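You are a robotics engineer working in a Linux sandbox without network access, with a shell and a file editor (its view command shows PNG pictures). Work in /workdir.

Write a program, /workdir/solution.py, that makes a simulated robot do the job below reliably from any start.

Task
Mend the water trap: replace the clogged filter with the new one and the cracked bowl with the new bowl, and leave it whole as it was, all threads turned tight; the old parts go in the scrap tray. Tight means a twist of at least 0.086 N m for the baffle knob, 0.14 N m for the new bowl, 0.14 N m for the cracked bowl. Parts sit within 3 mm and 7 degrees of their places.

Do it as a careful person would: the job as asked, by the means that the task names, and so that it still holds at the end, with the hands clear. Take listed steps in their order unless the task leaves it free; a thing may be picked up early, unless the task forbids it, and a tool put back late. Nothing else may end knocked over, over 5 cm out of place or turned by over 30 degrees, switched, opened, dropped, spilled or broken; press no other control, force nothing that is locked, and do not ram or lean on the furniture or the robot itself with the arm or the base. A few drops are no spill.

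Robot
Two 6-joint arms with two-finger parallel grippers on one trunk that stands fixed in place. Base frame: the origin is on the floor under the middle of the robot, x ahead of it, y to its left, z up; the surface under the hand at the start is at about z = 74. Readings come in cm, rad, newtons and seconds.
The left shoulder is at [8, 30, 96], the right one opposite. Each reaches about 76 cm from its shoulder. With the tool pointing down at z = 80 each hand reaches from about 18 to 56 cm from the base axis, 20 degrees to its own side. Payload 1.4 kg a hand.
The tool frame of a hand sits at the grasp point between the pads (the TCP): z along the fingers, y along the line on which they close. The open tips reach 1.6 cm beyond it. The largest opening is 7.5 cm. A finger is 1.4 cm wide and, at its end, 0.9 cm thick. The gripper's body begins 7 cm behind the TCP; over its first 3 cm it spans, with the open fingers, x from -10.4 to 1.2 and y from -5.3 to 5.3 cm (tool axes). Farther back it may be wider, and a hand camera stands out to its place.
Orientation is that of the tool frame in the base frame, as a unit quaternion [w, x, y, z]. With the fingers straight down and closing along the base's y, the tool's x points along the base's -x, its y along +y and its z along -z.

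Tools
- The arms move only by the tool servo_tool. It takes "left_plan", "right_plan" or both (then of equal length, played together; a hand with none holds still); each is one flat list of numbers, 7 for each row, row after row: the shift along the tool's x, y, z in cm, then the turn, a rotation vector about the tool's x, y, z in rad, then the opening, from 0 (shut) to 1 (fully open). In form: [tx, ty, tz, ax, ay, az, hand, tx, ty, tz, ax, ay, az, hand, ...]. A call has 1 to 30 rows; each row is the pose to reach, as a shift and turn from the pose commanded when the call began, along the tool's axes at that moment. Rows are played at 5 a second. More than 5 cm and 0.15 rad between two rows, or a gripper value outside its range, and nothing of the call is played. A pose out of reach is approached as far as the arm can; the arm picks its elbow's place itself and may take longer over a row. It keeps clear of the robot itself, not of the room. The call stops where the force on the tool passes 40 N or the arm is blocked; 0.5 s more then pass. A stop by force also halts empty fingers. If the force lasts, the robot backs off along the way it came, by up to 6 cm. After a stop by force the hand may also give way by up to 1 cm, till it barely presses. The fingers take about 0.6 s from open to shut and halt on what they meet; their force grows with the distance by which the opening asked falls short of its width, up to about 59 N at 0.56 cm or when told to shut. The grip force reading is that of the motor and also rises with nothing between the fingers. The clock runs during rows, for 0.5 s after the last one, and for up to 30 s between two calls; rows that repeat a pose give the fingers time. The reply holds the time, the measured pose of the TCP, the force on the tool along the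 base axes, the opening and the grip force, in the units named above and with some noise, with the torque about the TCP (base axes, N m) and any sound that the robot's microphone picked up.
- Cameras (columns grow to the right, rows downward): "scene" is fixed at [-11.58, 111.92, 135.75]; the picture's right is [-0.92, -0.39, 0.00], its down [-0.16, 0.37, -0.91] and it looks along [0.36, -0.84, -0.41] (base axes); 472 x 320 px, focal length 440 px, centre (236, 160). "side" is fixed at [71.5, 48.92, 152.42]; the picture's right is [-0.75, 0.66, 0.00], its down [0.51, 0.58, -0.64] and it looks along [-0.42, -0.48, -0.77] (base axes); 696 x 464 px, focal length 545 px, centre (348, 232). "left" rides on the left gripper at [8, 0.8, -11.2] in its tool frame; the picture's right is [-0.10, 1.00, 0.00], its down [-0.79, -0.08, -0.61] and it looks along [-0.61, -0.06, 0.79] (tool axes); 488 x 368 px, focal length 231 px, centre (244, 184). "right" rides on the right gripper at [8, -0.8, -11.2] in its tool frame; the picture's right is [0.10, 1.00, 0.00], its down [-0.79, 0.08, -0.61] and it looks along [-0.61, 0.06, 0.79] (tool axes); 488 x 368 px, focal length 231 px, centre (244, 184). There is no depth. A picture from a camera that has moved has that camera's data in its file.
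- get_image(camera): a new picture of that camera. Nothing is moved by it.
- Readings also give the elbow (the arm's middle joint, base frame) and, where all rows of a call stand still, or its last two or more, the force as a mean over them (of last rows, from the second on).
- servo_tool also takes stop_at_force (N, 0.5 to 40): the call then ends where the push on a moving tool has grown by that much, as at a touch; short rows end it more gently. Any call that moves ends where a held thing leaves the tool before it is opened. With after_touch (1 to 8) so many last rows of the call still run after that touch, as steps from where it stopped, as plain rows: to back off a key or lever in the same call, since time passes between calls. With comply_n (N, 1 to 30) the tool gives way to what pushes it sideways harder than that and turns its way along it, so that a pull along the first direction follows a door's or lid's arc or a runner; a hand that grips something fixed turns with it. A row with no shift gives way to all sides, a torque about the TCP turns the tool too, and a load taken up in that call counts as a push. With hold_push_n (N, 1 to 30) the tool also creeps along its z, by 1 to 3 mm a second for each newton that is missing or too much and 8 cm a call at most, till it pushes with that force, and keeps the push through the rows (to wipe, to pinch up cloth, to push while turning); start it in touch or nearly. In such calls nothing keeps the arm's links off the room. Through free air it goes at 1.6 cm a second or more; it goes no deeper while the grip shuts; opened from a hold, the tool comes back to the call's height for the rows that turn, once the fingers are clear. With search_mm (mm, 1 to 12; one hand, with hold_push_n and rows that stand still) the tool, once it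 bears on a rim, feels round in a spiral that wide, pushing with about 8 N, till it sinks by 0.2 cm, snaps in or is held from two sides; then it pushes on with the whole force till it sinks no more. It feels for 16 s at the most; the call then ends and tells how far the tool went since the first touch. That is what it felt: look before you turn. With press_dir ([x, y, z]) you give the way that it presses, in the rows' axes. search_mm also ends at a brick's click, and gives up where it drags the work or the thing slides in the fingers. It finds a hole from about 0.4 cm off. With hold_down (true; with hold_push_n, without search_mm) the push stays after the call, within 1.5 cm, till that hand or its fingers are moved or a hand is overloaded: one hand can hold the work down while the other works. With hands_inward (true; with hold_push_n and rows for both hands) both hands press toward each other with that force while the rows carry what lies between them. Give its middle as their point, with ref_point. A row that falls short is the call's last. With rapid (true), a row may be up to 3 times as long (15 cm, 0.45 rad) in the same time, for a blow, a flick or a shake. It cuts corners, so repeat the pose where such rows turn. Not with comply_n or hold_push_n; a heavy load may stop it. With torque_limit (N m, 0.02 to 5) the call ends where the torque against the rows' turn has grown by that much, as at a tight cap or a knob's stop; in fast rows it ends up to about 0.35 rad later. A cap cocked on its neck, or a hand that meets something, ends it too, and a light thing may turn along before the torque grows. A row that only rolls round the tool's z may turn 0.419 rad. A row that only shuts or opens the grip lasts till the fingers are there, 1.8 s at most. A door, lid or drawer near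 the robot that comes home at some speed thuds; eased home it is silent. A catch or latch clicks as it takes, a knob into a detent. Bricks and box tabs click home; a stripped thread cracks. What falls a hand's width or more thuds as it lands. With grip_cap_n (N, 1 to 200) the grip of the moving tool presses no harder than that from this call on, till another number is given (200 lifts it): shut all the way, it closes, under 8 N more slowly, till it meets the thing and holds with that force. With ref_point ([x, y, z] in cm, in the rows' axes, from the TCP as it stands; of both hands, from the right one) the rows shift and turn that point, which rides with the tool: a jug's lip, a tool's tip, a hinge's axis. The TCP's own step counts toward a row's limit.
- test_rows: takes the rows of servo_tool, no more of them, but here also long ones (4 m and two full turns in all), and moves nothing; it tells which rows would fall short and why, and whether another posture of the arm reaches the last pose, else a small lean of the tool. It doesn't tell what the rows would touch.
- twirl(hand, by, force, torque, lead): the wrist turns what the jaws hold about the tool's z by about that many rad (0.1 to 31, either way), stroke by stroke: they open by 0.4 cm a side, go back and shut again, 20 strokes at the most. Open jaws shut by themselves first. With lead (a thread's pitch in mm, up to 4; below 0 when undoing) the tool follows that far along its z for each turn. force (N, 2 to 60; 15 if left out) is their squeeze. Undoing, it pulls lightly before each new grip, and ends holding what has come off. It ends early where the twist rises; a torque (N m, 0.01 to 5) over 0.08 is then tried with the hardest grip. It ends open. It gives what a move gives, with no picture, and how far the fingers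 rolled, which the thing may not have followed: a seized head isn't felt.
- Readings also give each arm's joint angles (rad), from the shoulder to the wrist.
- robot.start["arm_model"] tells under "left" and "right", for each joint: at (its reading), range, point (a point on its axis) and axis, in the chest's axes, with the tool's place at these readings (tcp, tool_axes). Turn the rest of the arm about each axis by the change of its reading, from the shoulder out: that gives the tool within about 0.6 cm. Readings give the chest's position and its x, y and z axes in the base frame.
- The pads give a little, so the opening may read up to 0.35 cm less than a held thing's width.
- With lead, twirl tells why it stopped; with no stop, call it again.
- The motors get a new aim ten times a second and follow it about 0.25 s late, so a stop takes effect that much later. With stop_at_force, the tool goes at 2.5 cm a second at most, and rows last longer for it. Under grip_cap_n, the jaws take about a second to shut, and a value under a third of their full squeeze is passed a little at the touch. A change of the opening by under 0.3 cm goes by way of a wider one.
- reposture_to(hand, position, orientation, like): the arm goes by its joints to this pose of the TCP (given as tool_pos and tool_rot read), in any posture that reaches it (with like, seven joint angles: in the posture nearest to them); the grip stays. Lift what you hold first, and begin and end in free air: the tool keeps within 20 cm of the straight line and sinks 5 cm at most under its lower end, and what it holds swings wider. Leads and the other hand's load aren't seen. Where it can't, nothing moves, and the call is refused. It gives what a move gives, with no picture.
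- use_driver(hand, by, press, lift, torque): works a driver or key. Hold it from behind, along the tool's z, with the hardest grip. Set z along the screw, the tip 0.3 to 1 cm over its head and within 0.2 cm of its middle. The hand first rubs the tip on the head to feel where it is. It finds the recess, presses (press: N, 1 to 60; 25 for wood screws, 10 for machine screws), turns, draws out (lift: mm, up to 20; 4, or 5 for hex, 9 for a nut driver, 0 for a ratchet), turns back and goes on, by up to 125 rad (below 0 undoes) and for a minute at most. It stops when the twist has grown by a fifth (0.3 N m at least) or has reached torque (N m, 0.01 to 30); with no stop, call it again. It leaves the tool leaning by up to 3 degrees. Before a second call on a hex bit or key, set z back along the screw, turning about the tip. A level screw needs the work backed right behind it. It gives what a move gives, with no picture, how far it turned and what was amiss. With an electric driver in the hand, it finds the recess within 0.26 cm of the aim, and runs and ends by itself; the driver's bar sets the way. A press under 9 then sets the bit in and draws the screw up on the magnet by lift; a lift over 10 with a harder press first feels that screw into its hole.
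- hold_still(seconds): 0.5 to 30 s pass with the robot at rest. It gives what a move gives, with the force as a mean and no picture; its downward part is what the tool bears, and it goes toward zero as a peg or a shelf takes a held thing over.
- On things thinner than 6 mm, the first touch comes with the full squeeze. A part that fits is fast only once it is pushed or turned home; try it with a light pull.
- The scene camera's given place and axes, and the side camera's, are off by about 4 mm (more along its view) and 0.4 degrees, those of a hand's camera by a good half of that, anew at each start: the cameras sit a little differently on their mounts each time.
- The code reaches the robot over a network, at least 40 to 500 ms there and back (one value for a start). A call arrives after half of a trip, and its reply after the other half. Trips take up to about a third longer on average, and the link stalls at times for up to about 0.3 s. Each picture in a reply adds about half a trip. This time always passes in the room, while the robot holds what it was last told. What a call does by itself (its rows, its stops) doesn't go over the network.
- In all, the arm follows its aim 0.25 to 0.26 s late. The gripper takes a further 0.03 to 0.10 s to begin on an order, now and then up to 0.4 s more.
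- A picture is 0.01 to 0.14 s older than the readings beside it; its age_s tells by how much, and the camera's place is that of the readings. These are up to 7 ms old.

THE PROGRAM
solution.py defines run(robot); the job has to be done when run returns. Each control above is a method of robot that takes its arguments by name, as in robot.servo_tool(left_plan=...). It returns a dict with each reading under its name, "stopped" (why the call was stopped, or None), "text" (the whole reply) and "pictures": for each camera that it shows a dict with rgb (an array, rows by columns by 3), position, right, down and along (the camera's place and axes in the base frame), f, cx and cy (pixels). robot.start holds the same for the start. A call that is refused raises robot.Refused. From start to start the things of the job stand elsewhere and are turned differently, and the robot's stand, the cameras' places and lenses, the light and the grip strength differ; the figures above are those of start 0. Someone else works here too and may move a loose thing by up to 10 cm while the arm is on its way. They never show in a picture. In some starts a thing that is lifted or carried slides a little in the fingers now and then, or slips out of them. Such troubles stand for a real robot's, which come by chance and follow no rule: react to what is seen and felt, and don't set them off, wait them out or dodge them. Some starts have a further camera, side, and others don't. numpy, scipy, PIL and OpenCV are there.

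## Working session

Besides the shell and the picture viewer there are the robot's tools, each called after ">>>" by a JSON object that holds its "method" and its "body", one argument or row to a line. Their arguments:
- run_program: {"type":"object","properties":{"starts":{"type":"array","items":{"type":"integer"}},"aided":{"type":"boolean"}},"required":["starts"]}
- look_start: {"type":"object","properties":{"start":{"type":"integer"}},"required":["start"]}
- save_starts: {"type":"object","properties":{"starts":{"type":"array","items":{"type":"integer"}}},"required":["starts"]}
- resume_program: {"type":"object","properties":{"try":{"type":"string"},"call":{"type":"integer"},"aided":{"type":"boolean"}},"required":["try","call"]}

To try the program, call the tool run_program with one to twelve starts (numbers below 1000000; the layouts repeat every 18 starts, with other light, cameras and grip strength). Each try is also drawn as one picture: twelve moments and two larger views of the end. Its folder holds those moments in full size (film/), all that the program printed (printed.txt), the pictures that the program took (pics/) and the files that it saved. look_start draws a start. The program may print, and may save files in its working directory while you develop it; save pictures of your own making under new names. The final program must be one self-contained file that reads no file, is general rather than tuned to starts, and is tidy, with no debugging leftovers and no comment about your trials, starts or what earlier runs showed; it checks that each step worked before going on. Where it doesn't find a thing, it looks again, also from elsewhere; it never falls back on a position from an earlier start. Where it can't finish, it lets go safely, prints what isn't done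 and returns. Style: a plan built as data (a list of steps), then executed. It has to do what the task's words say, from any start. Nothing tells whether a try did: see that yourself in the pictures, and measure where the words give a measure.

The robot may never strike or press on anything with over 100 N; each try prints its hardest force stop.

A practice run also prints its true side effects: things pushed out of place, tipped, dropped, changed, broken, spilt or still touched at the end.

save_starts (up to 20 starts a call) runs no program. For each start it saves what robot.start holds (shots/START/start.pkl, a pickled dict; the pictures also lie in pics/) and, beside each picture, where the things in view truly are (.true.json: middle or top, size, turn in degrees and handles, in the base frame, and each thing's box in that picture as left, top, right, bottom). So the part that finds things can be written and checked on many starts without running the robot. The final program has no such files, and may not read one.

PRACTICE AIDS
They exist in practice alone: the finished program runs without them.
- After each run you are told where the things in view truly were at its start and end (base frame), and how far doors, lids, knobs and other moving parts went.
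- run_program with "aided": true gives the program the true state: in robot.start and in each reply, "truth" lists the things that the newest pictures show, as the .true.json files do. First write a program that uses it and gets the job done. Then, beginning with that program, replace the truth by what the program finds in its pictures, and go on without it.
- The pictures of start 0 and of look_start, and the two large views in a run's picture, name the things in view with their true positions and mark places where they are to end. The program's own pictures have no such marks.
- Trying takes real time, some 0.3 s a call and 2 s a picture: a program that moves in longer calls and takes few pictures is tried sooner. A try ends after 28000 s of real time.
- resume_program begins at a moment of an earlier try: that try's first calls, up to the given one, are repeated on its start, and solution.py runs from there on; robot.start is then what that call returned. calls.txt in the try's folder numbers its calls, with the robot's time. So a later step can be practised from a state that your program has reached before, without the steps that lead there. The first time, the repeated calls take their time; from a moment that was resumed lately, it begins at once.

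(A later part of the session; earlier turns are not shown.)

```bash
cd /workdir; grep -v '^fix' runs/022_start8/printed.txt | cut -c1-170 | head -70
```

```text
strokes left (0.0, np.float64(-2.6725882113837223), np.float64(1.4774117886162632))
travel left [-5.12  1.58 13.05] lift 1 short 0.00
   TRUE baffle knob [-5.   1.5  7.2] 0 140.0
     w 0.00 [ 0.05 -0.05 -0.09] lag -12 0.05 37.7
     w 0.00 [ 0.08 -0.04 -0.02] lag -12 0.06 38.2
     w 0.00 [-0.14 -0.1  -0.19] lag -12 0.04 38.2
0 TRUE [-5.   1.5  7.9] [82.2, 83.6] turned 0.0 of 238 0 [ -0.7 -16.3   3.6]
     w 0.00 [ 0.04 -0.1  -0.09] lag -12 0.05 45.2
     w 0.00 [ 0.07 -0.02 -0.05] lag -16 0.06 45.4
     w 0.00 [-0.   -0.13 -0.18] lag -12 0.07 45.2
1 TRUE [-5.   1.5  7.9] [82.2, 83.6] turned 0.0 of 238 0 [ -0.7 -16.3   3.6]
     w 0.01 [-0.02  0.   -0.02] lag -12 0.07 45.1
     w 0.01 [ 0.11 -0.05 -0.03] lag -17 0.03 45.3
     w 0.01 [-0.07 -0.09 -0.21] lag -11 0.07 45.4
2 TRUE [-5.   1.5  7.9] [82.2, 83.6] turned 0.0 of 238 0 [ -0.7 -16.3   3.6]
     w 0.03 [-0.01 -0.04 -0.04] lag -12 0.03 45.1
     w 0.03 [ 0.06 -0.02  0.04] lag -17 0.04 45.3
     w 0.03 [-0.17 -0.06 -0.16] lag -15 0.06 45.2
3 TRUE [-5.   1.5  7.9] [82.2, 83.6] turned 0.0 of 238 0 [ -0.7 -16.3   3.6]
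     w 0.00 [-0.01 -0.11 -0.  ] lag -13 0.02 45.5
     w 0.00 [0.1  0.05 0.01] lag -13 0.05 45.4
     w 0.00 [-0.07 -0.18 -0.18] lag -13 0.03 45.7
4 TRUE [-5.   1.5  7.9] [82.2, 83.6] turned 0.0 of 238 0 [ -0.7 -16.3   3.6]
     w 0.01 [-0.04 -0.08 -0.05] lag -15 0.03 1.7
     w 0.01 [ 0.12  0.01 -0.02] lag -15 0.05 1.7
     w 0.01 [-0.08 -0.06 -0.16] lag -15 0.04 1.1
5 TRUE [-5.   1.5  7.9] [82.2, 83.6] turned 0.0 of 238 0 [ -0.7 -16.3   3.6]
     w 0.01 [-0.03 -0.12 -0.02] lag -15 0.04 35.9
     w 0.01 [ 0.11 -0.02 -0.03] lag -13 0.03 36.1
     w 0.01 [-0.07 -0.13 -0.14] lag -15 0.05 35.7
6 TRUE [-5.   1.5  7.9] [82.2, 83.6] turned 0.0 of 238 0 [ -0.7 -16.3   3.6]
     w 0.09 [ 0.05 -0.12  0.  ] lag -14 0.04 0.0
     w 0.09 [ 0.17 -0.02 -0.  ] lag -9 0.05 0.0
     w 0.09 [-0.11 -0.02 -0.14] lag -10 0.05 0.1
7 TRUE [-5.   1.5  7.9] [82.2, 83.6] turned 0.0 of 238 0 [ -0.7 -16.3   3.6]
     w 0.00 [ 0.02 -0.12 -0.05] lag -14 0.07 13.4
     w 0.00 [ 0.1  -0.05 -0.07] lag -11 0.05 13.4
     w 0.00 [-0.09 -0.06 -0.18] lag -12 0.03 13.5
8 TRUE [-5.   1.5  7.9] [82.2, 83.6] turned 0.0 of 238 0 [ -0.7 -16.3   3.6]
     w 0.00 [ 0.05 -0.14 -0.08] lag -12 0.05 39.3
     w 0.00 [ 0.14 -0.04 -0.  ] lag -18 0.03 39.7
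     w 0.00 [-0.07 -0.08 -0.25] lag -10 0.03 40.7
9 TRUE [-5.   1.5  7.9] [82.2, 83.6] turned 0.0 of 238 0 [ -0.7 -16.3   3.6]
     w 0.00 [-0.02 -0.05 -0.01] lag -12 0.05 45.2
     w 0.00 [ 0.14 -0.09  0.  ] lag -15 0.03 45.4
     w 0.00 [-0.15 -0.08 -0.21] lag -14 0.02 45.4
10 TRUE [-5.   1.5  7.9] [82.2, 83.6] turned 0.0 of 238 0 [ -0.7 -16.3   3.6]
     w 0.00 [-0.02 -0.1  -0.06] lag -18 0.03 44.9
     w 0.00 [ 0.15 -0.04 -0.03] lag -13 0.03 45.1
     w 0.00 [-0.13 -0.08 -0.16] lag -10 0.05 45.7
11 TRUE [-5.   1.5  7.9] [82.2, 83.6] turned 0.0 of 238 0 [ -0.7 -16.3   3.6]
SAVED 9 at call 337 t=985 cpu 23
choose new bowl 5.85 ('left', array([2.46, 4.67, 3.7 ]), array([-0.26, -0.45, -0.85]), array([-5. ,  1.5,  3.4]))
travel left [2.46 4.67 9.7 ] lift 2 short 0.00
   TRUE new bowl [ 2.3  4.4 -0. ] 0 171.0
   TRUE new bowl [ 2.3  4.4 -0. ] 0 171.0
   gripped new bowl 4.07 [-0.08  0.11 -0.09]
   TRUE new bowl [ 2.4  4.3 -0. ] 0 171.0
travel left [-4.9   1.71 13.07] lift 2 short 0.00
   held err [ 0.04 -0.01 -0.01] 1 4.07
     miss [-0.06 -0.16] above 0.29
     miss [-0.01 -0.16] above 0.32
     miss [-0.01 -0.11] above 0.36
     miss [ 0.01 -0.09] above 0.39
     miss [ 0.01 -0.09] above 0.40
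     miss [ 0.04 -0.01] above 0.46
     miss [0.02 0.02] above 0.44
     dipped [-0.38  0.04 -0.65]
     down [-0.05  0.08  3.14]
   TRUE new bowl [-2.2 -4.8 -1.5] 92 -85.0
```

```bash
cd /workdir && ls && wc -l src/*.py exp/*.py && cat build.py src/05_dev.py src/10_base.py src/20_view.py
```

```text
A.pkl
build.py
cal.pkl
cal1.py
cal2.py
cal3.py
cal4.py
dev.py
exp
fing.pkl
fing.py
fing2.py
fr.pkl
fr1.py
fr2.py
fr3.py
lib.py
mont.py
old
pics
runs
shots
solution.py
src
start0
t1.py
t2.py
t3.py
t4.py
t5.py
t6.py
t7.py
t8.py
t9.py
t_anchor.py
tr.py
view
   41 src/05_dev.py
  130 src/10_base.py
  245 src/20_view.py
  372 src/30_arm.py
  182 src/40_things.py
  232 src/60_job.py
  136 src/70_trap.py
   72 exp/common.py
   15 exp/e1.py
   42 exp/e10.py
   10 exp/e11.py
   24 exp/e12.py
   29 exp/e2.py
   24 exp/e3.py
   35 exp/e4.py
   23 exp/e5.py
   54 exp/e6.py
   37 exp/e7.py
   39 exp/e8.py
   23 exp/e9.py
   37 exp/stub.py
 1802 total
import sys,glob,re
final='final' in sys.argv
extra=[a for a in sys.argv[1:] if a.endswith('.py')]
files=sorted(glob.glob('/workdir/src/[1-8]*.py'))+(extra or ['/workdir/src/90_run.py'])
text=''.join(open(f).read() for f in files)
if final:
    text='\n'.join(l for l in text.split('\n') if not l.endswith('# DEV'))
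    text=re.sub(r'\n{4,}','\n\n\n',text).rstrip()+'\n'
else:
    text=open('/workdir/src/05_dev.py').read()+text
    for a in sys.argv[1:]:
        if a.endswith('.pkl'): text=text.replace('RESUME = None','RESUME = %r'%('/workdir/'+a))
compile(text,'solution.py','exec')
open('/workdir/solution.py','w').write(text)
import pickle, time, os, sys, json, types  # DEV
import numpy as np  # DEV
np.set_printoptions(precision=2, suppress=True, linewidth=170)  # DEV
RESUME = None  # DEV
def LOG(*a): print(*a, flush=True)  # DEV
def DUMP(name, thing):  # DEV
    with open(name, 'ab') as f: pickle.dump(thing, f)  # DEV
class Tap:  # DEV
    def __init__(s, robot):  # DEV
        s.robot, s.start, s.Refused, s.n, s.truth, s.t, s.known, s.board, s.step = robot, robot.start, robot.Refused, 0, robot.start.get('truth'), 0, {}, None, ''  # DEV
        s.note(s.truth)  # DEV
    def note(s, truth):  # DEV
        for t in truth or []:  # DEV
            if 'centre' in t: s.known[t['name']] = t  # DEV
        if 'repair board' in s.known: s.board = np.array(s.known['repair board']['centre'])  # DEV
    def __getattr__(s, name):  # DEV
        if name.startswith('__'): raise AttributeError(name)  # DEV
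        def f(**k):  # DEV
            r = getattr(s.robot, name)(**k); s.n += 1; s.t = r.get('t', s.t)  # DEV
            if r.get('truth') and name == 'get_image': s.truth = r['truth']; s.note(s.truth)  # DEV
            x = [l for l in r['text'].split('\n') if not l.startswith(('left_', 'right_', 'chest', 't:', 'taken', 'stops so far', 'stopped')) and 'joints allow' not in l]  # DEV
            if x or r.get('stopped'): LOG('   [%d %s t=%.0f]' % (s.n, name, s.t), r.get('stopped'), x)  # DEV
            if name != 'get_image': DUMP('calls.pkl', (s.n, name, k, {a: b for a, b in r.items() if a not in ('pictures', 'truth', 'text')}))  # DEV
            return r  # DEV
        return f  # DEV
def KEEP(arm, view, tag=''):  # DEV
    DUMP('views.pkl', dict(n=arm.robot.n, tag=arm.robot.step, hand=arm.name, jpg=cv2.imencode('.png', view.rgb.astype(np.uint8))[1], f=view.f, centre=view.centre, pose=(view.pose.p, view.pose.R), tool=(view.tool.p, view.tool.R), mount=(arm.mount.p, arm.mount.R), width=arm.width, fixed=view.fixed, truth=arm.robot.truth, q=arm.q, board=arm.calibration.board.copy(), true_board=arm.robot.board))  # DEV
def MODULE():  # DEV
    m = types.ModuleType(Tap.__module__); m.__dict__.update(globals()); sys.modules[Tap.__module__] = m  # DEV
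def STORE(robot, job, k):  # DEV
    MODULE(); keep = job.views; job.views = []; robot.step = k  # DEV
    replies = [a.reply for a in job.arms]  # DEV
    for a in job.arms: a.robot = None; a.reply = {x: y for x, y in a.reply.items() if x != 'pictures'}  # DEV
    pickle.dump((job, k, robot.n, robot.known), open('state_%d.pkl' % k, 'wb'))  # DEV
    for a in job.arms: a.robot = robot  # DEV
    job.views = keep; LOG('SAVED', k, 'at call', robot.n, 't=%.0f' % robot.t, 'cpu %.0f' % time.process_time())  # DEV
def RESTORE(robot):  # DEV
    if not RESUME: return None  # DEV
    MODULE(); job, k, robot.n, robot.known = pickle.load(open(RESUME, 'rb')); robot.note(robot.truth)  # DEV
    for a in job.arms: a.robot = robot; a.read(robot.start)  # DEV
    return job, k  # DEV
"""Mends the water trap: new filter and new bowl on, old ones into the scrap tray.

Lengths are in cm. The world frame lies at the middle of the repair board's top face, square with its
grid. The grid gives the true pose of each hand camera, which corrects the arms' readings as they go.
"""
import itertools
from dataclasses import dataclass

import cv2
import numpy as np
from scipy import ndimage as ndi
from scipy.optimize import least_squares
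from scipy.spatial.transform import Rotation

EX, EY, EZ = np.eye(3)
DOWN = np.diag([-1.0, 1.0, -1.0])


class Trouble(Exception):
    """A step did not work."""


# ---------------------------------------------------------------- geometry

def skew(a):
    return np.array([[0.0, -a[2], a[1]], [a[2], 0.0, -a[0]], [-a[1], a[0], 0.0]])


def turn(w):
    """Rotation matrix of a rotation vector."""
    return cv2.Rodrigues(np.asarray(w, float))[0]


def turn_of(R):
    """Rotation vector of a rotation matrix."""
    return Rotation.from_matrix(R).as_rotvec()


def squared_up(M):
    u, _, vt = np.linalg.svd(np.asarray(M, float))
    return u @ vt


def unit(v):
    v = np.asarray(v, float)
    return v / np.maximum(np.linalg.norm(v, axis=-1, keepdims=True), 1e-12)


def norm(v):
    return float(np.linalg.norm(v))


def heading(angle):
    return np.array([np.cos(angle), np.sin(angle), 0.0])


def wrap(angle):
    return (angle + np.pi) % (2 * np.pi) - np.pi


def at_height(p, z):
    return np.array([p[0], p[1], z], float)


def angle_between(a, b):
    return float(np.arccos(np.clip(unit(a) @ unit(b), -1.0, 1.0)))


def swing(a, b):
    """The shortest rotation that takes direction a to direction b."""
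    return turn(unit(np.cross(a, b)) * angle_between(a, b))


def transposed(M):
    return np.swapaxes(M, -1, -2)


@dataclass
class Pose:
    """A place and an orientation, or a batch of them."""
    p: np.ndarray
    R: np.ndarray

    def __matmul__(self, other):
        return Pose(self.p + (self.R @ other.p[..., None])[..., 0], self.R @ other.R)

    def __getitem__(self, k):
        return Pose(self.p[k], self.R[k])

    def inverse(self):
        return Pose(-(transposed(self.R) @ self.p[..., None])[..., 0], transposed(self.R))

    def place(self, points):
        return (self.p if self.p.ndim == 1 else self.p[:, None]) + np.asarray(points, float) @ transposed(self.R)

    def local(self, points):
        return (np.asarray(points, float) - self.p) @ self.R

    def moved(self, shift):
        return Pose(self.p + shift, self.R)

    def nudged(self, d):
        """Shifted by d[:3] and turned about its own origin by d[3:], in the outer frame's axes."""
        return Pose(self.p + d[:3], turn(d[3:]) @ self.R)

    def gap_to(self, other):
        return np.concatenate([other.p - self.p, turn_of(other.R @ transposed(self.R))], -1)

    @property
    def axis(self):
        return self.R[..., 2]


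def batch(poses):
    return Pose(np.array([pose.p for pose in poses]), np.array([pose.R for pose in poses]))


def turned(w):
    return Pose(np.zeros(3), turn(w))


def along(foot, axis=EZ):
    """A frame at foot with z along the axis and y level."""
    bearing = np.arctan2(axis[1], axis[0])
    return Pose(np.asarray(foot, float), turn(EZ * bearing) @ turn(EY * angle_between(axis, EZ)))


def hand_pose(p, yaw, lean=0.0):
    """Fingers down at p with the camera looking towards yaw; a positive lean brings the camera over p."""
    return Pose(np.asarray(p, float), turn(EZ * yaw) @ turn(EY * lean) @ DOWN)

# ---------------------------------------------------------------- pictures

# Outline of the open fingers in the left hand's tool frame, each line from the tip back, with the
# side on which the background lies. The right hand is the mirror image.
FINGER_LINES = [
    (1, [[0.44, -3.75, 1.34], [-0.15, -3.75, 1.42], [-0.81, -3.75, 1.01], [-1.66, -3.75, -0.04],
         [-2.62, -3.75, -1.47], [-3.50, -3.75, -2.80]]),
    (-1, [[0.5, -4.136, 1.44], [0.5, -4.319, 0.45], [0.5, -4.477, -0.54], [0.5, -4.748, -1.52],
          [0.5, -5.258, -2.68], [0.5, -5.837, -4.09]]),
    (-1, [[0.25, 3.75, 1.50], [-0.35, 3.75, 1.59], [-1.03, 3.75, 1.04], [-1.87, 3.75, 0.02],
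          [-2.72, 3.75, -1.49], [-3.52, 3.75, -2.85]]),
    (1, [[0.5, 4.080, 1.26], [0.5, 4.271, 0.23], [0.5, 4.434, -0.80], [0.5, 4.740, -1.71],
         [0.5, 5.245, -2.87], [0.5, 5.764, -4.12]]),
]
FINGER_HULL = np.array([[0.55, 0.0, 1.55], [-0.7, 0.0, 1.6], [0.55, 0.45, 1.5], [0.55, 1.05, -1.7],
                        [0.55, 2.7, -5.6], [0.55, 2.9, -7.2], [-5.5, 0.0, -6.0], [0.55, 0.0, -7.2]])
BODY_HULL = np.array([[x, y, z] for x in (-10.4, 1.3) for y in (-5.3, 5.3) for z in (-6.6, -9.5)])
CAMERA_MOUNT = Pose(np.array([7.959, 0.777, -11.273]), turn([-0.4960, -0.5470, 1.6010]))
FULL_OPENING = 7.5


class View:
    """One picture, with the camera's pose in the world and what the own gripper hides."""

    def __init__(self, picture):
        self.rgb = np.asarray(picture["rgb"])[..., :3].astype(np.float32)
        self.grey = self.rgb.mean(2)
        self.f = picture["f"]
        self.centre = np.array([picture["cx"], picture["cy"]], float)
        axes = np.array([picture["right"], picture["down"], picture["along"]], float).T
        self.told = Pose(np.array(picture["position"], float), squared_up(axes))
        self.pose = self.told
        self.hidden = np.zeros(self.grey.shape, np.uint8)
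        self.tool = self.on_grid = None
        self.fixed = False

    def pixels(self, points, pose=None):
        y = (pose or self.pose).local(points)
        return self.centre + self.f * y[..., :2] / np.maximum(y[..., 2:], 0.5)

    def rays(self, uv):
        uv = np.asarray(uv, float)
        return np.concatenate([(uv - self.centre) / self.f, np.ones(uv.shape[:-1] + (1,))], -1)

    def on_level(self, uv, z, pose=None):
        pose = pose or self.pose
        d = self.rays(uv) @ pose.R.T
        return pose.p + d * ((z - pose.p[2]) / np.minimum(d[..., 2:], -1e-3))

    def sample(self, image, uv):
        at = [uv[..., 1] - 0.5, uv[..., 0] - 0.5]
        if image.ndim == 2:
            return ndi.map_coordinates(image, at, order=1, mode="nearest")
        return np.stack([ndi.map_coordinates(image[..., k], at, order=1, mode="nearest")
                         for k in range(image.shape[2])], -1)

    def shows(self, uv):
        rows, cols = self.grey.shape
        u, v = np.floor(uv[..., 0]).astype(int), np.floor(uv[..., 1]).astype(int)
        inside = (u >= 2) & (u < cols - 2) & (v >= 2) & (v < rows - 2)
        return inside & (self.hidden[np.clip(v, 0, rows - 1), np.clip(u, 0, cols - 1)] == 0)

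    def hide(self, points, pose=None):
        uv = np.clip(self.pixels(points, pose), -3000, 3000)
        cv2.fillConvexPoly(self.hidden, cv2.convexHull(np.round(uv - 0.5).astype(np.int32)), 1)

    def hide_gripper(self, mount, opening):
        for side in (1, -1):
            self.hide((FINGER_HULL + EY * opening / 2) * [1, side, 1], mount)
        self.hide(BODY_HULL, mount)
        self.hidden = cv2.dilate(self.hidden, np.ones((3, 3), np.uint8))

    def edges(self, image, uv, normals, reach, rising):
        """Offset along each normal to the strongest edge, and its strength.

        rising is +1 where the image grows along the normal, -1 where it falls and 0 for either.
        """
        steps = np.arange(-reach - 1, reach + 1.01, 0.25)
        profile = self.sample(image, uv[:, None] + steps[None, :, None] * normals[:, None])
        slope = 4 * ndi.gaussian_filter1d(profile, 3, axis=1, order=1)[:, 4:-4]
        if slope.ndim == 3:
            slope = np.linalg.norm(slope, axis=2)
        else:
            sign = np.broadcast_to(rising, len(uv))[:, None]
            slope = np.where(sign == 0, np.abs(slope), slope * sign)
        k = np.clip(slope.argmax(1), 1, slope.shape[1] - 2)
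        i = np.arange(len(k))
        a, b, c = slope[i, k - 1], slope[i, k], slope[i, k + 1]
        return -reach + 0.25 * (k + np.clip((a - c) / 2 / np.minimum(a - 2 * b + c, -1e-6), -1, 1)), b


def nominal_mount(side):
    flip = np.diag([1.0, side, 1.0])
    return Pose(flip @ CAMERA_MOUNT.p, flip @ CAMERA_MOUNT.R @ np.diag([side, 1.0, 1.0]))


def fit_mount(view, side):
    """The camera's true pose on the hand, from the outline of the open fingers, and the share that fits."""
    points, tangents, outward = [], [], []
    for sign, line in FINGER_LINES:
        line = np.array(line) * [1, side, 1]
        for a, b in zip(line, line[1:]):
            for t in (0.125, 0.375, 0.625, 0.875):
                points.append(a + t * (b - a))
                tangents.append(b - a)
                outward.append(sign * side)
    points, tangents, outward = np.array(points), np.array(tangents), np.array(outward)[:, None]
    mount, x = nominal_mount(side), np.zeros(6)
    for reach, scale in ((12, 2.0), (6, 1.0), (2, 0.3), (2, 0.3)):
        uv = view.pixels(points, mount.nudged(x))
        along = unit(view.pixels(points + 0.01 * tangents, mount.nudged(x)) - uv)
        normals = along[:, ::-1] * [1, -1] * outward
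        image = np.log(view.grey + 10) if reach > 2 else view.grey
        found = uv + normals * view.edges(image, uv, normals, reach, 1)[0][:, None]

        def misfit(d):
            off = ((view.pixels(points, mount.nudged(d)) - found) * normals).sum(1)
            return np.r_[off, d[:3] / 0.6, d[3:] / 0.012]

        fit = least_squares(misfit, x, loss="cauchy", f_scale=scale, x_scale=[1] * 3 + [0.05] * 3)
        x = fit.x
    return mount.nudged(x), float(np.mean(np.abs(fit.fun[:-6]) < 0.4))


# ---------------------------------------------------------------- the board's grid

BOARD_HALF = np.array([15.0, 20.0])
TABLE_Z = -1.0
GRID_PITCH = np.array([1.979, 1.985])
GRID_PHASE = np.array([0.99, 0.0])
GRID_LINES = (np.r_[GRID_PITCH[0] * (np.arange(14) - 6.5), 14.08],
              np.r_[-19.03, GRID_PITCH[1] * np.arange(-9, 10), 19.03])


class Grid:
    """The thin bright lines in a view, and the camera pose that lays them on the board's grid."""

    def __init__(self, view):
        self.view = view
        g = np.log(view.grey + 12)
        gx, gy, gxx, gyy, gxy = (ndi.gaussian_filter(g, 1.0, order=o)
                                 for o in ((0, 1), (1, 0), (0, 2), (2, 0), (1, 1)))
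        split = np.hypot((gxx - gyy) / 2, gxy) + 1e-6
        ridge = split - (gxx + gyy) / 2
        weight = np.clip(ridge, 0, 0.05) ** 2
        a = ndi.gaussian_filter((gyy - gxx) / 2 / split * weight, 2.0)
        b = ndi.gaussian_filter(-gxy / split * weight, 2.0)
        straight = np.hypot(a, b) > 0.7 * ndi.gaussian_filter(weight, 2.0)
        angle = 0.5 * np.arctan2(b, a)
        nx, ny = np.cos(angle), np.sin(angle)
        t = -(gx * nx + gy * ny) / np.minimum(gxx * nx * nx + 2 * gxy * nx * ny + gyy * ny * ny, -1e-6)
        keep = (ridge > 0.010) & straight & (np.abs(t * nx) <= 0.5) & (np.abs(t * ny) <= 0.5)
        rows, cols = np.nonzero(keep)
        normals = np.stack([nx[keep], ny[keep]], -1).astype(float)
        uv = np.stack([cols, rows], -1) + 0.5 + t[keep][:, None] * normals
        smooth = ndi.gaussian_filter(g, 0.7)
        even = np.abs(view.sample(smooth, uv + 2.8 * normals) - view.sample(smooth, uv - 2.8 * normals)) < 0.15
        colour = view.sample(view.rgb, uv)
        keep = even & view.shows(uv) & (colour[:, 0] - colour[:, 1] < 0.25 * (colour.mean(1) + 10))
        self.uv, self.normals = uv[keep], normals[keep]
        self.rays = view.rays(self.uv)

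    def families(self, pose):
        """For each point the axis across its line, and how far the line's direction is off."""
        off = [np.abs((unit(v[:2] - self.rays[:, :2] * v[2]) * self.normals).sum(1)) for v in pose.R[:2]]
        return (off[0] < off[1]).astype(int), np.minimum(*off)

    def lock(self, pose, pivot, span, step, rises):
        """Turns the camera about pivot till the lines repeat at the grid's pitch, and shifts it into phase."""
        family, off = self.families(pose)
        far = np.linalg.norm(self.view.on_level(self.uv, 0.0, pose) - pose.p, axis=1)
        chosen = np.nonzero((off < 0.3) & (far < 1.6 * pose.p[2]))[0]
        chosen = chosen[::max(1, len(chosen) // 400)]
        family = family[chosen]
        if min((family == 0).sum(), (family == 1).sum()) < 25:
            return pose, 0.0
        steps = np.radians(np.arange(-span, span + 0.01, step))
        turns = Rotation.from_rotvec(list(itertools.product(steps, repeat=3))).as_matrix()
        eyes = pivot + turns @ (pose.p - pivot)
        d = np.einsum("kij,nj->kni", turns, self.rays[chosen] @ pose.R.T)
        slope = np.where(family == 0, d[..., 0] / GRID_PITCH[0], d[..., 1] / GRID_PITCH[1]) / -d[..., 2]
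        best = (-1.0,)
        for rise in rises:
            angle = (2 * np.pi * slope * (eyes[:, 2:] + rise)).astype(np.float32)
            wave = np.cos(angle) + 1j * np.sin(angle)
            sums = np.stack([wave[:, family == axis].sum(1) for axis in (0, 1)], 1)
            k = np.abs(sums).sum(1).argmax()
            if np.abs(sums[k]).sum() > best[0]:
                best = (np.abs(sums[k]).sum(), eyes[k] + EZ * rise, turns[k], np.angle(sums[k]) / (2 * np.pi))
        power, eye, turned, phase = best
        shift = ((GRID_PHASE - eye[:2]) / GRID_PITCH - phase + 0.5) % 1 - 0.5
        return Pose(eye + np.r_[shift * GRID_PITCH, 0.0], turned @ pose.R), power / len(chosen)

    def refine(self, pose, endless=False):
        """Least-squares pose, its covariance, and the number of points that fit in the weaker family."""
        for scale in (1.0, 0.5, 0.3):
            ground = self.view.on_level(self.uv, 0.0, pose)
            family, off = self.families(pose)
            keep = off < 0.25
            foot = ground.copy()
            for axis, lines in enumerate(GRID_LINES):
                if endless:
                    lines = GRID_PHASE[axis] + GRID_PITCH[axis] * np.arange(-40, 41)
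                nearest = lines[np.abs(ground[:, axis, None] - lines).argmin(1)]
                foot[:, axis] = np.where(family == axis, nearest, ground[:, axis])
                keep &= (ground[:, axis] > lines[0] - 0.4) & (ground[:, axis] < lines[-1] + 0.4)
            if keep.sum() < 60:
                return pose, None, 0
            foot, rays, family = foot[keep], self.rays[keep], family[keep]
            along = np.where(family[:, None] == 0, EY, EX)

            def misfit(d):
                camera = pose.nudged(d)
                plane = np.cross(foot - camera.p, along) @ camera.R
                return (plane * rays).sum(1) / np.hypot(plane[:, 0], plane[:, 1]) * self.view.f

            fit = least_squares(misfit, np.zeros(6), loss="cauchy", f_scale=scale,
                                x_scale=[1] * 3 + [0.03] * 3, max_nfev=12)
            pose = pose.nudged(fit.x)
        good = np.abs(fit.fun) < 0.5
        self.view.on_grid = self.uv[keep][good]
        covariance = np.linalg.inv(fit.jac.T @ fit.jac + 1e-6 * np.eye(6)) * 0.8 ** 2
        return pose, covariance, int(min((good & (family == 0)).sum(), (good & (family == 1)).sum()))


def board_offset(views, reach):
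    """By how many whole squares of its grid the dark mat lies off the origin in these views."""
    cells = np.stack(np.meshgrid(np.arange(-70, 71), np.arange(-80, 81), indexing="ij"), -1)
    points = np.concatenate([(cells + 0.5) * GRID_PITCH / 4, np.zeros(cells.shape[:2] + (1,))], -1)
    votes, counts = np.zeros((2,) + cells.shape[:2])
    for view in views:
        mat = np.median(view.sample(ndi.grey_opening(view.grey, size=5), view.on_grid))
        uv = view.pixels(points)
        colour = view.sample(cv2.medianBlur(view.rgb.astype(np.uint8), 5).astype(np.float32), uv)
        grey = colour.mean(-1) + 1
        seen = view.shows(uv) & (np.linalg.norm(points - view.pose.p, axis=-1) < 1.8 * view.pose.p[2])
        seen &= (np.ptp(colour, axis=-1) < 0.4 * grey) & (grey > 0.55 * mat)
        votes += seen * np.clip(np.log(1.45 * mat / grey) / 0.25, -1, 1)
        counts += seen
    votes /= np.maximum(counts, 1)
    shifts = [np.r_[k * GRID_PITCH, 0.0] for k in itertools.product(range(-reach, reach + 1), repeat=2)]
    scores = [votes[np.all(np.abs(points - shift)[..., :2] < BOARD_HALF - 0.3, -1)].sum() for shift in shifts]
    LOG('anchor', shifts[int(np.argmax(scores))], np.sort(scores)[-3:])  # DEV
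    return shifts[int(np.argmax(scores))]
```

```bash
cd /workdir && cat src/30_arm.py
```

```text
# ---------------------------------------------------------------- the arms

JOINTS = [0, 1, 3, 4, 5, 6]
STRAIGHT_ELBOW = 0.24
TRUNK_FRONT, TRUNK_TOP = 16.6, 95.0


class Chain:
    """Kinematics of one arm as its motors read it, in the base frame."""

    def __init__(self, start, name):
        model = start["arm_model"][name]
        chest = Pose(np.array(start["chest position"], float), np.array(start["chest axes"], float).T)
        self.zero = np.array(model["at"])[JOINTS]
        self.low, self.high = np.array(model["range"])[JOINTS].T
        self.low[2] = STRAIGHT_ELBOW
        self.points = chest.place(np.array(model["point"])[JOINTS])
        self.axes = unit(np.array(model["axis"])[JOINTS] @ chest.R.T)
        self.tool = chest @ Pose(np.array(model["tcp"], float), squared_up(np.array(model["tool_axes"]).T))

    def forward(self, q):
        """The tool's pose and the Jacobian."""
        R, t = np.broadcast_to(np.eye(3), q.shape[:-1] + (3, 3)), np.zeros(3)
        axes, points = np.empty((2,) + q.shape + (3,))
        for j, K in enumerate(map(skew, self.axes)):
            angle = q[..., j, None, None] - self.zero[j]
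            axes[..., j, :], points[..., j, :] = R @ self.axes[j], R @ self.points[j] + t
            R = R @ (np.eye(3) + np.sin(angle) * K + (1 - np.cos(angle)) * (K @ K))
            t = points[..., j, :] - R @ self.points[j]
        tool = Pose(R @ self.tool.p + t, R @ self.tool.R)
        return tool, transposed(np.concatenate([np.cross(axes, tool.p[..., None, :] - points), axes], -1))

    def inverse(self, goal, seed):
        """Joint angles for a pose, not a number where it is out of reach."""
        q = seed.copy()
        for _ in range(25):
            tool, J = self.forward(q)
            gap = tool.gap_to(goal)
            there = np.abs(gap * [1, 1, 1, 20, 20, 20]).max(-1, keepdims=True) < 2e-3
            if there.all():
                break
            step = np.linalg.solve(transposed(J) @ J + 1e-6 * np.eye(6), transposed(J) @ gap[..., None])[..., 0]
            q = q + step / np.maximum(1.0, np.abs(step).max(-1, keepdims=True) / 0.5)
            q[..., 2] = np.maximum(q[..., 2], STRAIGHT_ELBOW + 0.03)
        return np.where(there, q, np.nan)

    def room(self, q):
        """How far the nearest joint is from its end, or the hand from the trunk (rad; 1 cm counts 0.04)."""
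        tool = self.forward(q)[0]
        body, camera = tool.place(BODY_HULL), tool.place([CAMERA_MOUNT.p * [1, 0, 1]])[..., 0, :]
        trunk = np.maximum(body[..., 0] - TRUNK_FRONT, body[..., 2] - TRUNK_TOP).min(-1)
        shoulder = np.linalg.norm((camera - self.points[0])[..., :2], axis=-1) - 11.5
        shoulder = np.maximum(shoulder, camera[..., 2] - TRUNK_TOP - 10.0)
        platform = np.maximum(camera[..., 0] - TRUNK_FRONT - 2.5, camera[..., 2] - TRUNK_TOP + 2.0)
        ends = (np.minimum(q - self.low, self.high - q) * [1, 1, 0.4, 1, 1, 1]).min(-1)
        return np.nan_to_num(np.minimum(ends, 0.04 * np.min([trunk, shoulder, platform], 0)), nan=-9.0)


class Calibration:
    """Kalman filter that learns where the tool truly is for given motor readings.

    State: joint offsets, sag under gravity, play in the gears, the shoulder's pose, a turn of the
    tool frame, and an error that holds only near the present posture.
    """
    OFFSET, SAG, PLAY, SHOULDER, TOOL, LOCAL = (slice(0, 6), slice(6, 12), slice(12, 18), slice(18, 24),
                                                slice(24, 27), slice(27, 33))
    LOCAL_SPREAD = np.array([0.09] * 3 + [0.0025] * 3)
    SPREAD = np.r_[0.02, 0.02, 0.02, 0.05, 0.05, 0.05, 0.0, 0.015, 0.02, 0.03, 0.0, 0.0, [0.0012] * 6,
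                   2.0, 2.0, 0.5, 0.012, 0.015, 0.03, [0.004] * 3, LOCAL_SPREAD]

    def __init__(self, chain, board):
        self.chain, self.board = chain, np.array(board, float)
        self.x = np.zeros(33)
        self.x[self.PLAY] = [-0.0028, -0.0008, 0.0, -0.001, -0.0015, -0.0015]
        self.P = np.diag(self.SPREAD ** 2)

    def bend(self, q, way):
        """What the joints truly have beyond their readings, and the load that each bears."""
        tool, J = self.chain.forward(q)
        weight_at = (tool.R @ [-4.4, 0.0, -14.0])[..., None, :]
        load = (J[..., 2, :] + np.cross(transposed(J[..., 3:, :]), weight_at)[..., 2]) / 40
        return self.x[self.OFFSET] + self.x[self.SAG] * load + self.x[self.PLAY] * way, load

    def shoulder(self):
        centre = self.chain.points[0]
        d = self.x[self.SHOULDER]
        R = turn(d[3:])
        return Pose(centre + d[:3] - R @ centre - self.board, R)

    def predict(self, q, way):
        """The tool's true pose in the world, and its derivative by the state."""
        bend, load = self.bend(q, way)
        tool, J = self.chain.forward(q + bend)
        frame = self.shoulder()
        J = np.vstack([frame.R @ J[:3], frame.R @ J[3:]])
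        base = np.eye(6)
        base[:3, 3:] = -skew(frame.R @ (tool.p - self.chain.points[0]))
        tool = frame @ tool @ turned(self.x[self.TOOL])
        H = np.hstack([J, J * load, J * way, base, np.vstack([np.zeros((3, 3)), tool.R]), np.eye(6)])
        return tool.nudged(self.x[self.LOCAL]), H

    def solve(self, goal, seed, way):
        """Motor readings at which the tool truly has this pose."""
        plain = goal.nudged(-self.x[self.LOCAL]) @ turned(-self.x[self.TOOL])
        true = self.chain.inverse(self.shoulder().inverse() @ plain, seed + self.x[self.OFFSET])
        return true - self.bend(true - self.x[self.OFFSET], way)[0]

    def travel(self, change):
        """Lets the local error fade as the posture changes."""
        keep = np.ones(33)
        keep[self.LOCAL] = np.exp(-norm(change) / 0.6 - 0.01)
        self.x *= keep
        self.P = self.P * np.outer(keep, keep)
        self.P[self.LOCAL, self.LOCAL] += np.diag(self.LOCAL_SPREAD ** 2 * (1 - keep[self.LOCAL] ** 2))

    def doubt(self, share):
        """Gives up a share of what was learnt."""
        self.P = self.P + share * np.diag(self.SPREAD ** 2)

    def spread(self, q, way):
        H = self.predict(q, way)[1]
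        return H @ self.P @ H.T

    def learn(self, q, way, seen, covariance):
        prior = self.x.copy()
        for _ in range(3):
            tool, H = self.predict(q, way)
            gain = self.P @ H.T @ np.linalg.inv(H @ self.P @ H.T + covariance)
            self.x = prior + gain @ (tool.gap_to(seen) + H @ (self.x - prior))
        self.P = self.P - gain @ H @ self.P
        self.P = (self.P + self.P.T) / 2


def eased(length, speed):
    """The share of a way that lies behind after each row, starting and ending gently."""
    for count in itertools.count(2):
        k = np.arange(count)
        steps = np.minimum(np.minimum(0.6 * (k + 0.7), 0.45 * (k[::-1] + 0.4)), 0.2 * speed)
        if steps.sum() >= length:
            return np.cumsum(steps) / steps.sum()


class Arm:
    """One arm, moved to true poses in the world with the friction of its joints allowed for."""

    def __init__(self, robot, name, board):
        self.robot, self.name = robot, name
        self.side = 1 if name == "left" else -1
        self.chain = Chain(robot.start, name)
        self.calibration = Calibration(self.chain, board)
        self.mount = nominal_mount(self.side)
        self.q = self.chain.zero.copy()
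        self.way = np.zeros(6)
        self.read(robot.start)
        self.aim = self.q.copy()
        self.grip = 1.0
        self.stiff = np.zeros(6)
        self.unsure = np.zeros(6)
        self.anchored = False
        self.parked = False

    def read(self, reply):
        self.reply = reply
        q = np.array(reply[self.name + "_joint angles"], float)[JOINTS]
        tool, J = self.chain.forward(q)
        gap = np.array(reply[self.name + "_tool_pos"]) - tool.p
        q += J[:3].T @ np.linalg.solve(J[:3] @ J[:3].T + 100 * np.eye(3), gap)
        self.calibration.travel(q - self.q)
        self.q = q
        self.width = reply[self.name + "_width"]

    @property
    def pose(self):
        return self.calibration.predict(self.q, self.way)[0]

    @property
    def shoulder(self):
        return self.calibration.shoulder().place(self.chain.points[0])

    @property
    def yaw(self):
        R = self.pose.R
        return np.arctan2(-R[0, 1], R[1, 1])

    def bearing(self, point):
        """The direction from the shoulder to a point."""
        d = np.asarray(point) - self.shoulder
        return np.arctan2(d[..., 1], d[..., 0])

    def joints_for(self, goal):
        bearing = self.bearing(goal.place([[-4.4, 0.0, -18.0]])[..., 0, :])
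        roll = wrap(np.arctan2(-goal.R[..., 0, 1], goal.R[..., 1, 1]) - bearing)
        seed = np.stack(np.broadcast_arrays(-self.side * bearing, 0.5, 1.5, 1.0, np.pi / 2, self.side * roll), -1)
        return self.calibration.solve(goal, seed, np.zeros(6))

    def room(self, goal):
        return self.chain.room(self.joints_for(goal))

    def line(self, goals, speed, start=None):
        """Joint angles row by row along straight lines through the goals."""
        q = self.q if start is None else start
        way, least = self.way, min(self.chain.room(q) - 0.01, 0.0)
        poses = [self.calibration.predict(q, way)[0]] + list(goals)
        gaps = [a.gap_to(b) for a, b in zip(poses, poses[1:])]
        ends = np.r_[0.0, np.cumsum([max(norm(g[:3]), 20 * norm(g[3:]), 1e-4) for g in gaps])]
        path = []
        for s in eased(ends[-1], speed) * ends[-1]:
            k = min(np.searchsorted(ends, s) - 1, len(gaps) - 1)
            goal = poses[k].nudged(gaps[k] * (s - ends[k]) / (ends[k + 1] - ends[k]))
            near = self.calibration.solve(goal, q, way)
            if self.chain.room(near) < least:
                raise Trouble(f"the {self.name} arm does not reach {np.round(goal.p, 1)}")
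            way = self.ways(near - q, way)
            q = self.calibration.solve(goal, near, way)
            path.append(q if np.isfinite(q).all() else near)
            q = path[-1]
        return path

    def arch(self, end, lift, speed=16.0):
        """Joint angles row by row, straight to the end's but with the arm raised on the way."""
        change = end - self.q
        s = eased(norm(change * [40, 40, 30, 20, 20, 20]) + 60 * lift, speed)
        bump = np.sin(np.pi / 2 * np.minimum(np.minimum(s, 1 - s) / 0.3, 1.0))
        slow = s - lift / (lift + 0.1) * np.sin(2 * np.pi * s) / (2 * np.pi)
        return self.q + slow[:, None] * change - lift * bump[:, None] * np.eye(6)[1]

    def friction(self, q):
        """The middle and half the width of the band of aims within which each joint sticks."""
        load = abs(self.calibration.bend(q, 0.0)[1][1]) - 0.95
        return (q + 1e-3 * np.array([0.0, -3.3, -3.5 - 8 * load, 0.7 + 7 * load, 0.0, 0.0]),
                1e-3 * np.array([6.0 - 6 * load, 24.6 + 22.5 * load, 16.0, 12.5, 15.5, 14.5]))

    @staticmethod
    def ways(change, before):
        return np.clip(before + change / 0.002, -1, 1)

    def leads(self, path):
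        """The aims that take the joints along a path: each is led by what its friction takes up."""
        q, (middle, slack) = self.q, self.friction(self.q)
        lead, aims = np.clip((self.aim - middle) / slack, -1, 1), []
        for row in path:
            lead, q = self.ways(row - q, lead), row
            middle, slack = self.friction(q)
            aims.append(middle + slack * lead)
        return aims

    def play(self, aims, opening=None, rest=1, **options):
        """Sends the motors' aims as rows. False where the call was stopped."""
        grip = self.grip if opening is None else float(np.clip(opening / FULL_OPENING, 0, 1))
        rows, last = [], self.aim
        for aim in aims:
            aim = np.clip(aim, self.chain.low + 0.03, self.chain.high - 0.015)
            gap = self.chain.forward(last)[0].gap_to(self.chain.forward(aim)[0])
            parts = int(max(norm(gap[:3]) / 4.5, norm(gap[3:]) / 0.142)) + 1
            rows += [last + (aim - last) * (k + 1) / parts for k in range(parts)]
            last = aim
        rows += [last] * rest
        for first in range(0, len(rows), 30):
            origin, plan, start = self.chain.forward(self.aim)[0].inverse(), [], self.q
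            for aim in rows[first:first + 30]:
                step = origin @ self.chain.forward(aim)[0]
                plan += [*step.p, *turn_of(step.R), grip]
            self.read(self.robot.servo_tool(**{self.name + "_plan": [float(v) for v in plan]}, **options))
            middle, slack = self.friction(self.q)
            pull = np.clip(1.5 * (aim - middle) / slack, -1, 1)
            self.way = np.where(np.abs(pull) == 1, pull, self.ways(self.q - start, self.way))
            self.aim, self.grip = aim, grip
            if self.reply["stopped"]:
                self.aim = self.q.copy()
                return False
            if "out of reach" in self.reply["text"]:
                self.aim, self.unsure = np.clip(aim, middle - slack, middle + slack), np.ones(6)
                return False
        return True

    def go(self, *goals, speed=12.0, **options):
        """Moves to the goals one after the other, in straight lines."""
        path = []
        for goal in goals:
            path += self.line([goal], speed, path[-1] if path else None)
        return self.follow(path, **options)

    def follow(self, path, **options):
        start, aims = self.q, self.leads(path)
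        if not self.play(aims, **options):
            return False
        middle, slack = self.friction(path[-1])
        gain = self.unsure * (np.abs(aims[-1] - middle) > 0.99 * slack) * (np.abs(self.q - start) > 0.02)
        self.aim = self.aim + gain * np.clip(self.q - path[-1], -0.02, 0.02)
        self.unsure = self.unsure / (1 + gain)
        return True

    def glide(self, goals, speed=13.0, **options):
        """Moves through the goals without halting."""
        return self.play(self.leads(self.line(goals, speed)), **options)

    def relax(self, **options):
        """Takes the pull off all joints, so that friction holds them firmly."""
        return self.play([self.friction(self.q)[0]], **options)

    def trim(self, shift, point):
        """Shifts a point of the tool sideways by the wrist alone, which moves more finely than the arm."""
        tool, H = self.calibration.predict(self.q, self.way)
        J = H[:3, 3:5] + np.cross(H[3:, 3:5].T, tool.R @ point).T
        change = np.zeros(6)
        change[3:5] = np.linalg.solve(J[:2], shift[:2])
        middle, slack = self.friction(self.q + change)
        pull = middle + np.sign(change) * (np.abs(change) > 0.0012) * (slack + self.stiff)
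        before = self.q
        self.play([pull, pull, pull, middle], rest=0)
        short = (before + change - self.q) * np.sign(change)
        self.stiff = np.clip(self.stiff + 0.6 * np.clip(short, -0.004, 0.004) * (np.abs(change) > 0.0012), -0.006, 0.008)

    def dip_way(self, point):
        """Where a point of the tool goes for each cm that the shoulder alone lowers it."""
        tool, H = self.calibration.predict(self.q, self.way)
        way = H[:3, 1] + np.cross(H[3:, 1], tool.R @ point)
        return way / -way[2], -1 / way[2]

    def dip(self, depth, point):
        """Lowers the tool by the shoulder alone: along a known line, however the joint sticks and slips."""
        change = self.dip_way(point)[1] * depth
        middle, slack = self.friction(self.q)
        joint = np.eye(6)[1]
        count = int(abs(depth) / 0.15) + 2
        return self.play([middle + joint * (np.sign(change) * slack[1] + change * (k + 1) / count) for k in range(count)])

    def jaws(self, opening, rest=3, **options):
        return self.play([], opening, rest, **options)

    def look(self):
        """A picture from the hand's camera, placed in the world by the board's grid where that shows."""
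        view = View(self.robot.get_image(camera=self.name)["pictures"][self.name])
        view.hide_gripper(self.mount, self.width)
        q = self.chain.inverse(view.told @ nominal_mount(self.side).inverse(), self.q)
        if np.abs(q - self.q).max() < 0.02:
            self.q = q
        view.fixed = self.fix(view)
        view.tool = self.pose
        view.pose = view.tool @ self.mount
        KEEP(self, view)  # DEV
        return view

    def fix(self, view):
        grid, tool = Grid(view), self.pose
        spread = self.calibration.spread(self.q, self.way)
        doubt = np.degrees(np.sqrt(np.diag(spread)[3:]).max())
        searches = [(9.0, 1.5, (-1.2, -0.6, 0.0, 0.6, 1.2))] if doubt > 1.5 else [
            (0.75, 0.75, (-0.3, 0.0, 0.3)), (3.0, 1.0, (-0.5, 0.0, 0.5))]
        for search in searches:
            camera, power = grid.lock(tool @ self.mount, tool.p, *search)
            if power < 0.45:
                continue
            camera, covariance, count = grid.refine(camera, endless=not self.anchored)
            if count < (300 if doubt > 1.5 else 60):
                continue
            seen = camera @ self.mount.inverse()
            carry = np.eye(6)
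            carry[:3, 3:] = -skew(seen.p - camera.p)
            covariance = carry @ covariance @ carry.T + np.diag([0.01] * 3 + [0.0005] * 3) ** 2
            gap = tool.gap_to(seen)
            surprise = gap @ np.linalg.solve(spread + covariance, gap)
            LOG('fix', self.name, 'pw %.2f n %d surprise %.0f' % (power, count, surprise), np.round(gap[:3], 2), np.round(np.degrees(gap[3:]), 2))  # DEV
            if surprise < 60 or count > 300 and search is searches[-1]:
                if surprise > 60:
                    self.calibration.doubt(min(surprise / 2000, 1.0))
                self.calibration.learn(self.q, self.way, seen, covariance)
                return True
        LOG('no fix', self.name, 'pw %.2f' % power)  # DEV
        return False
```

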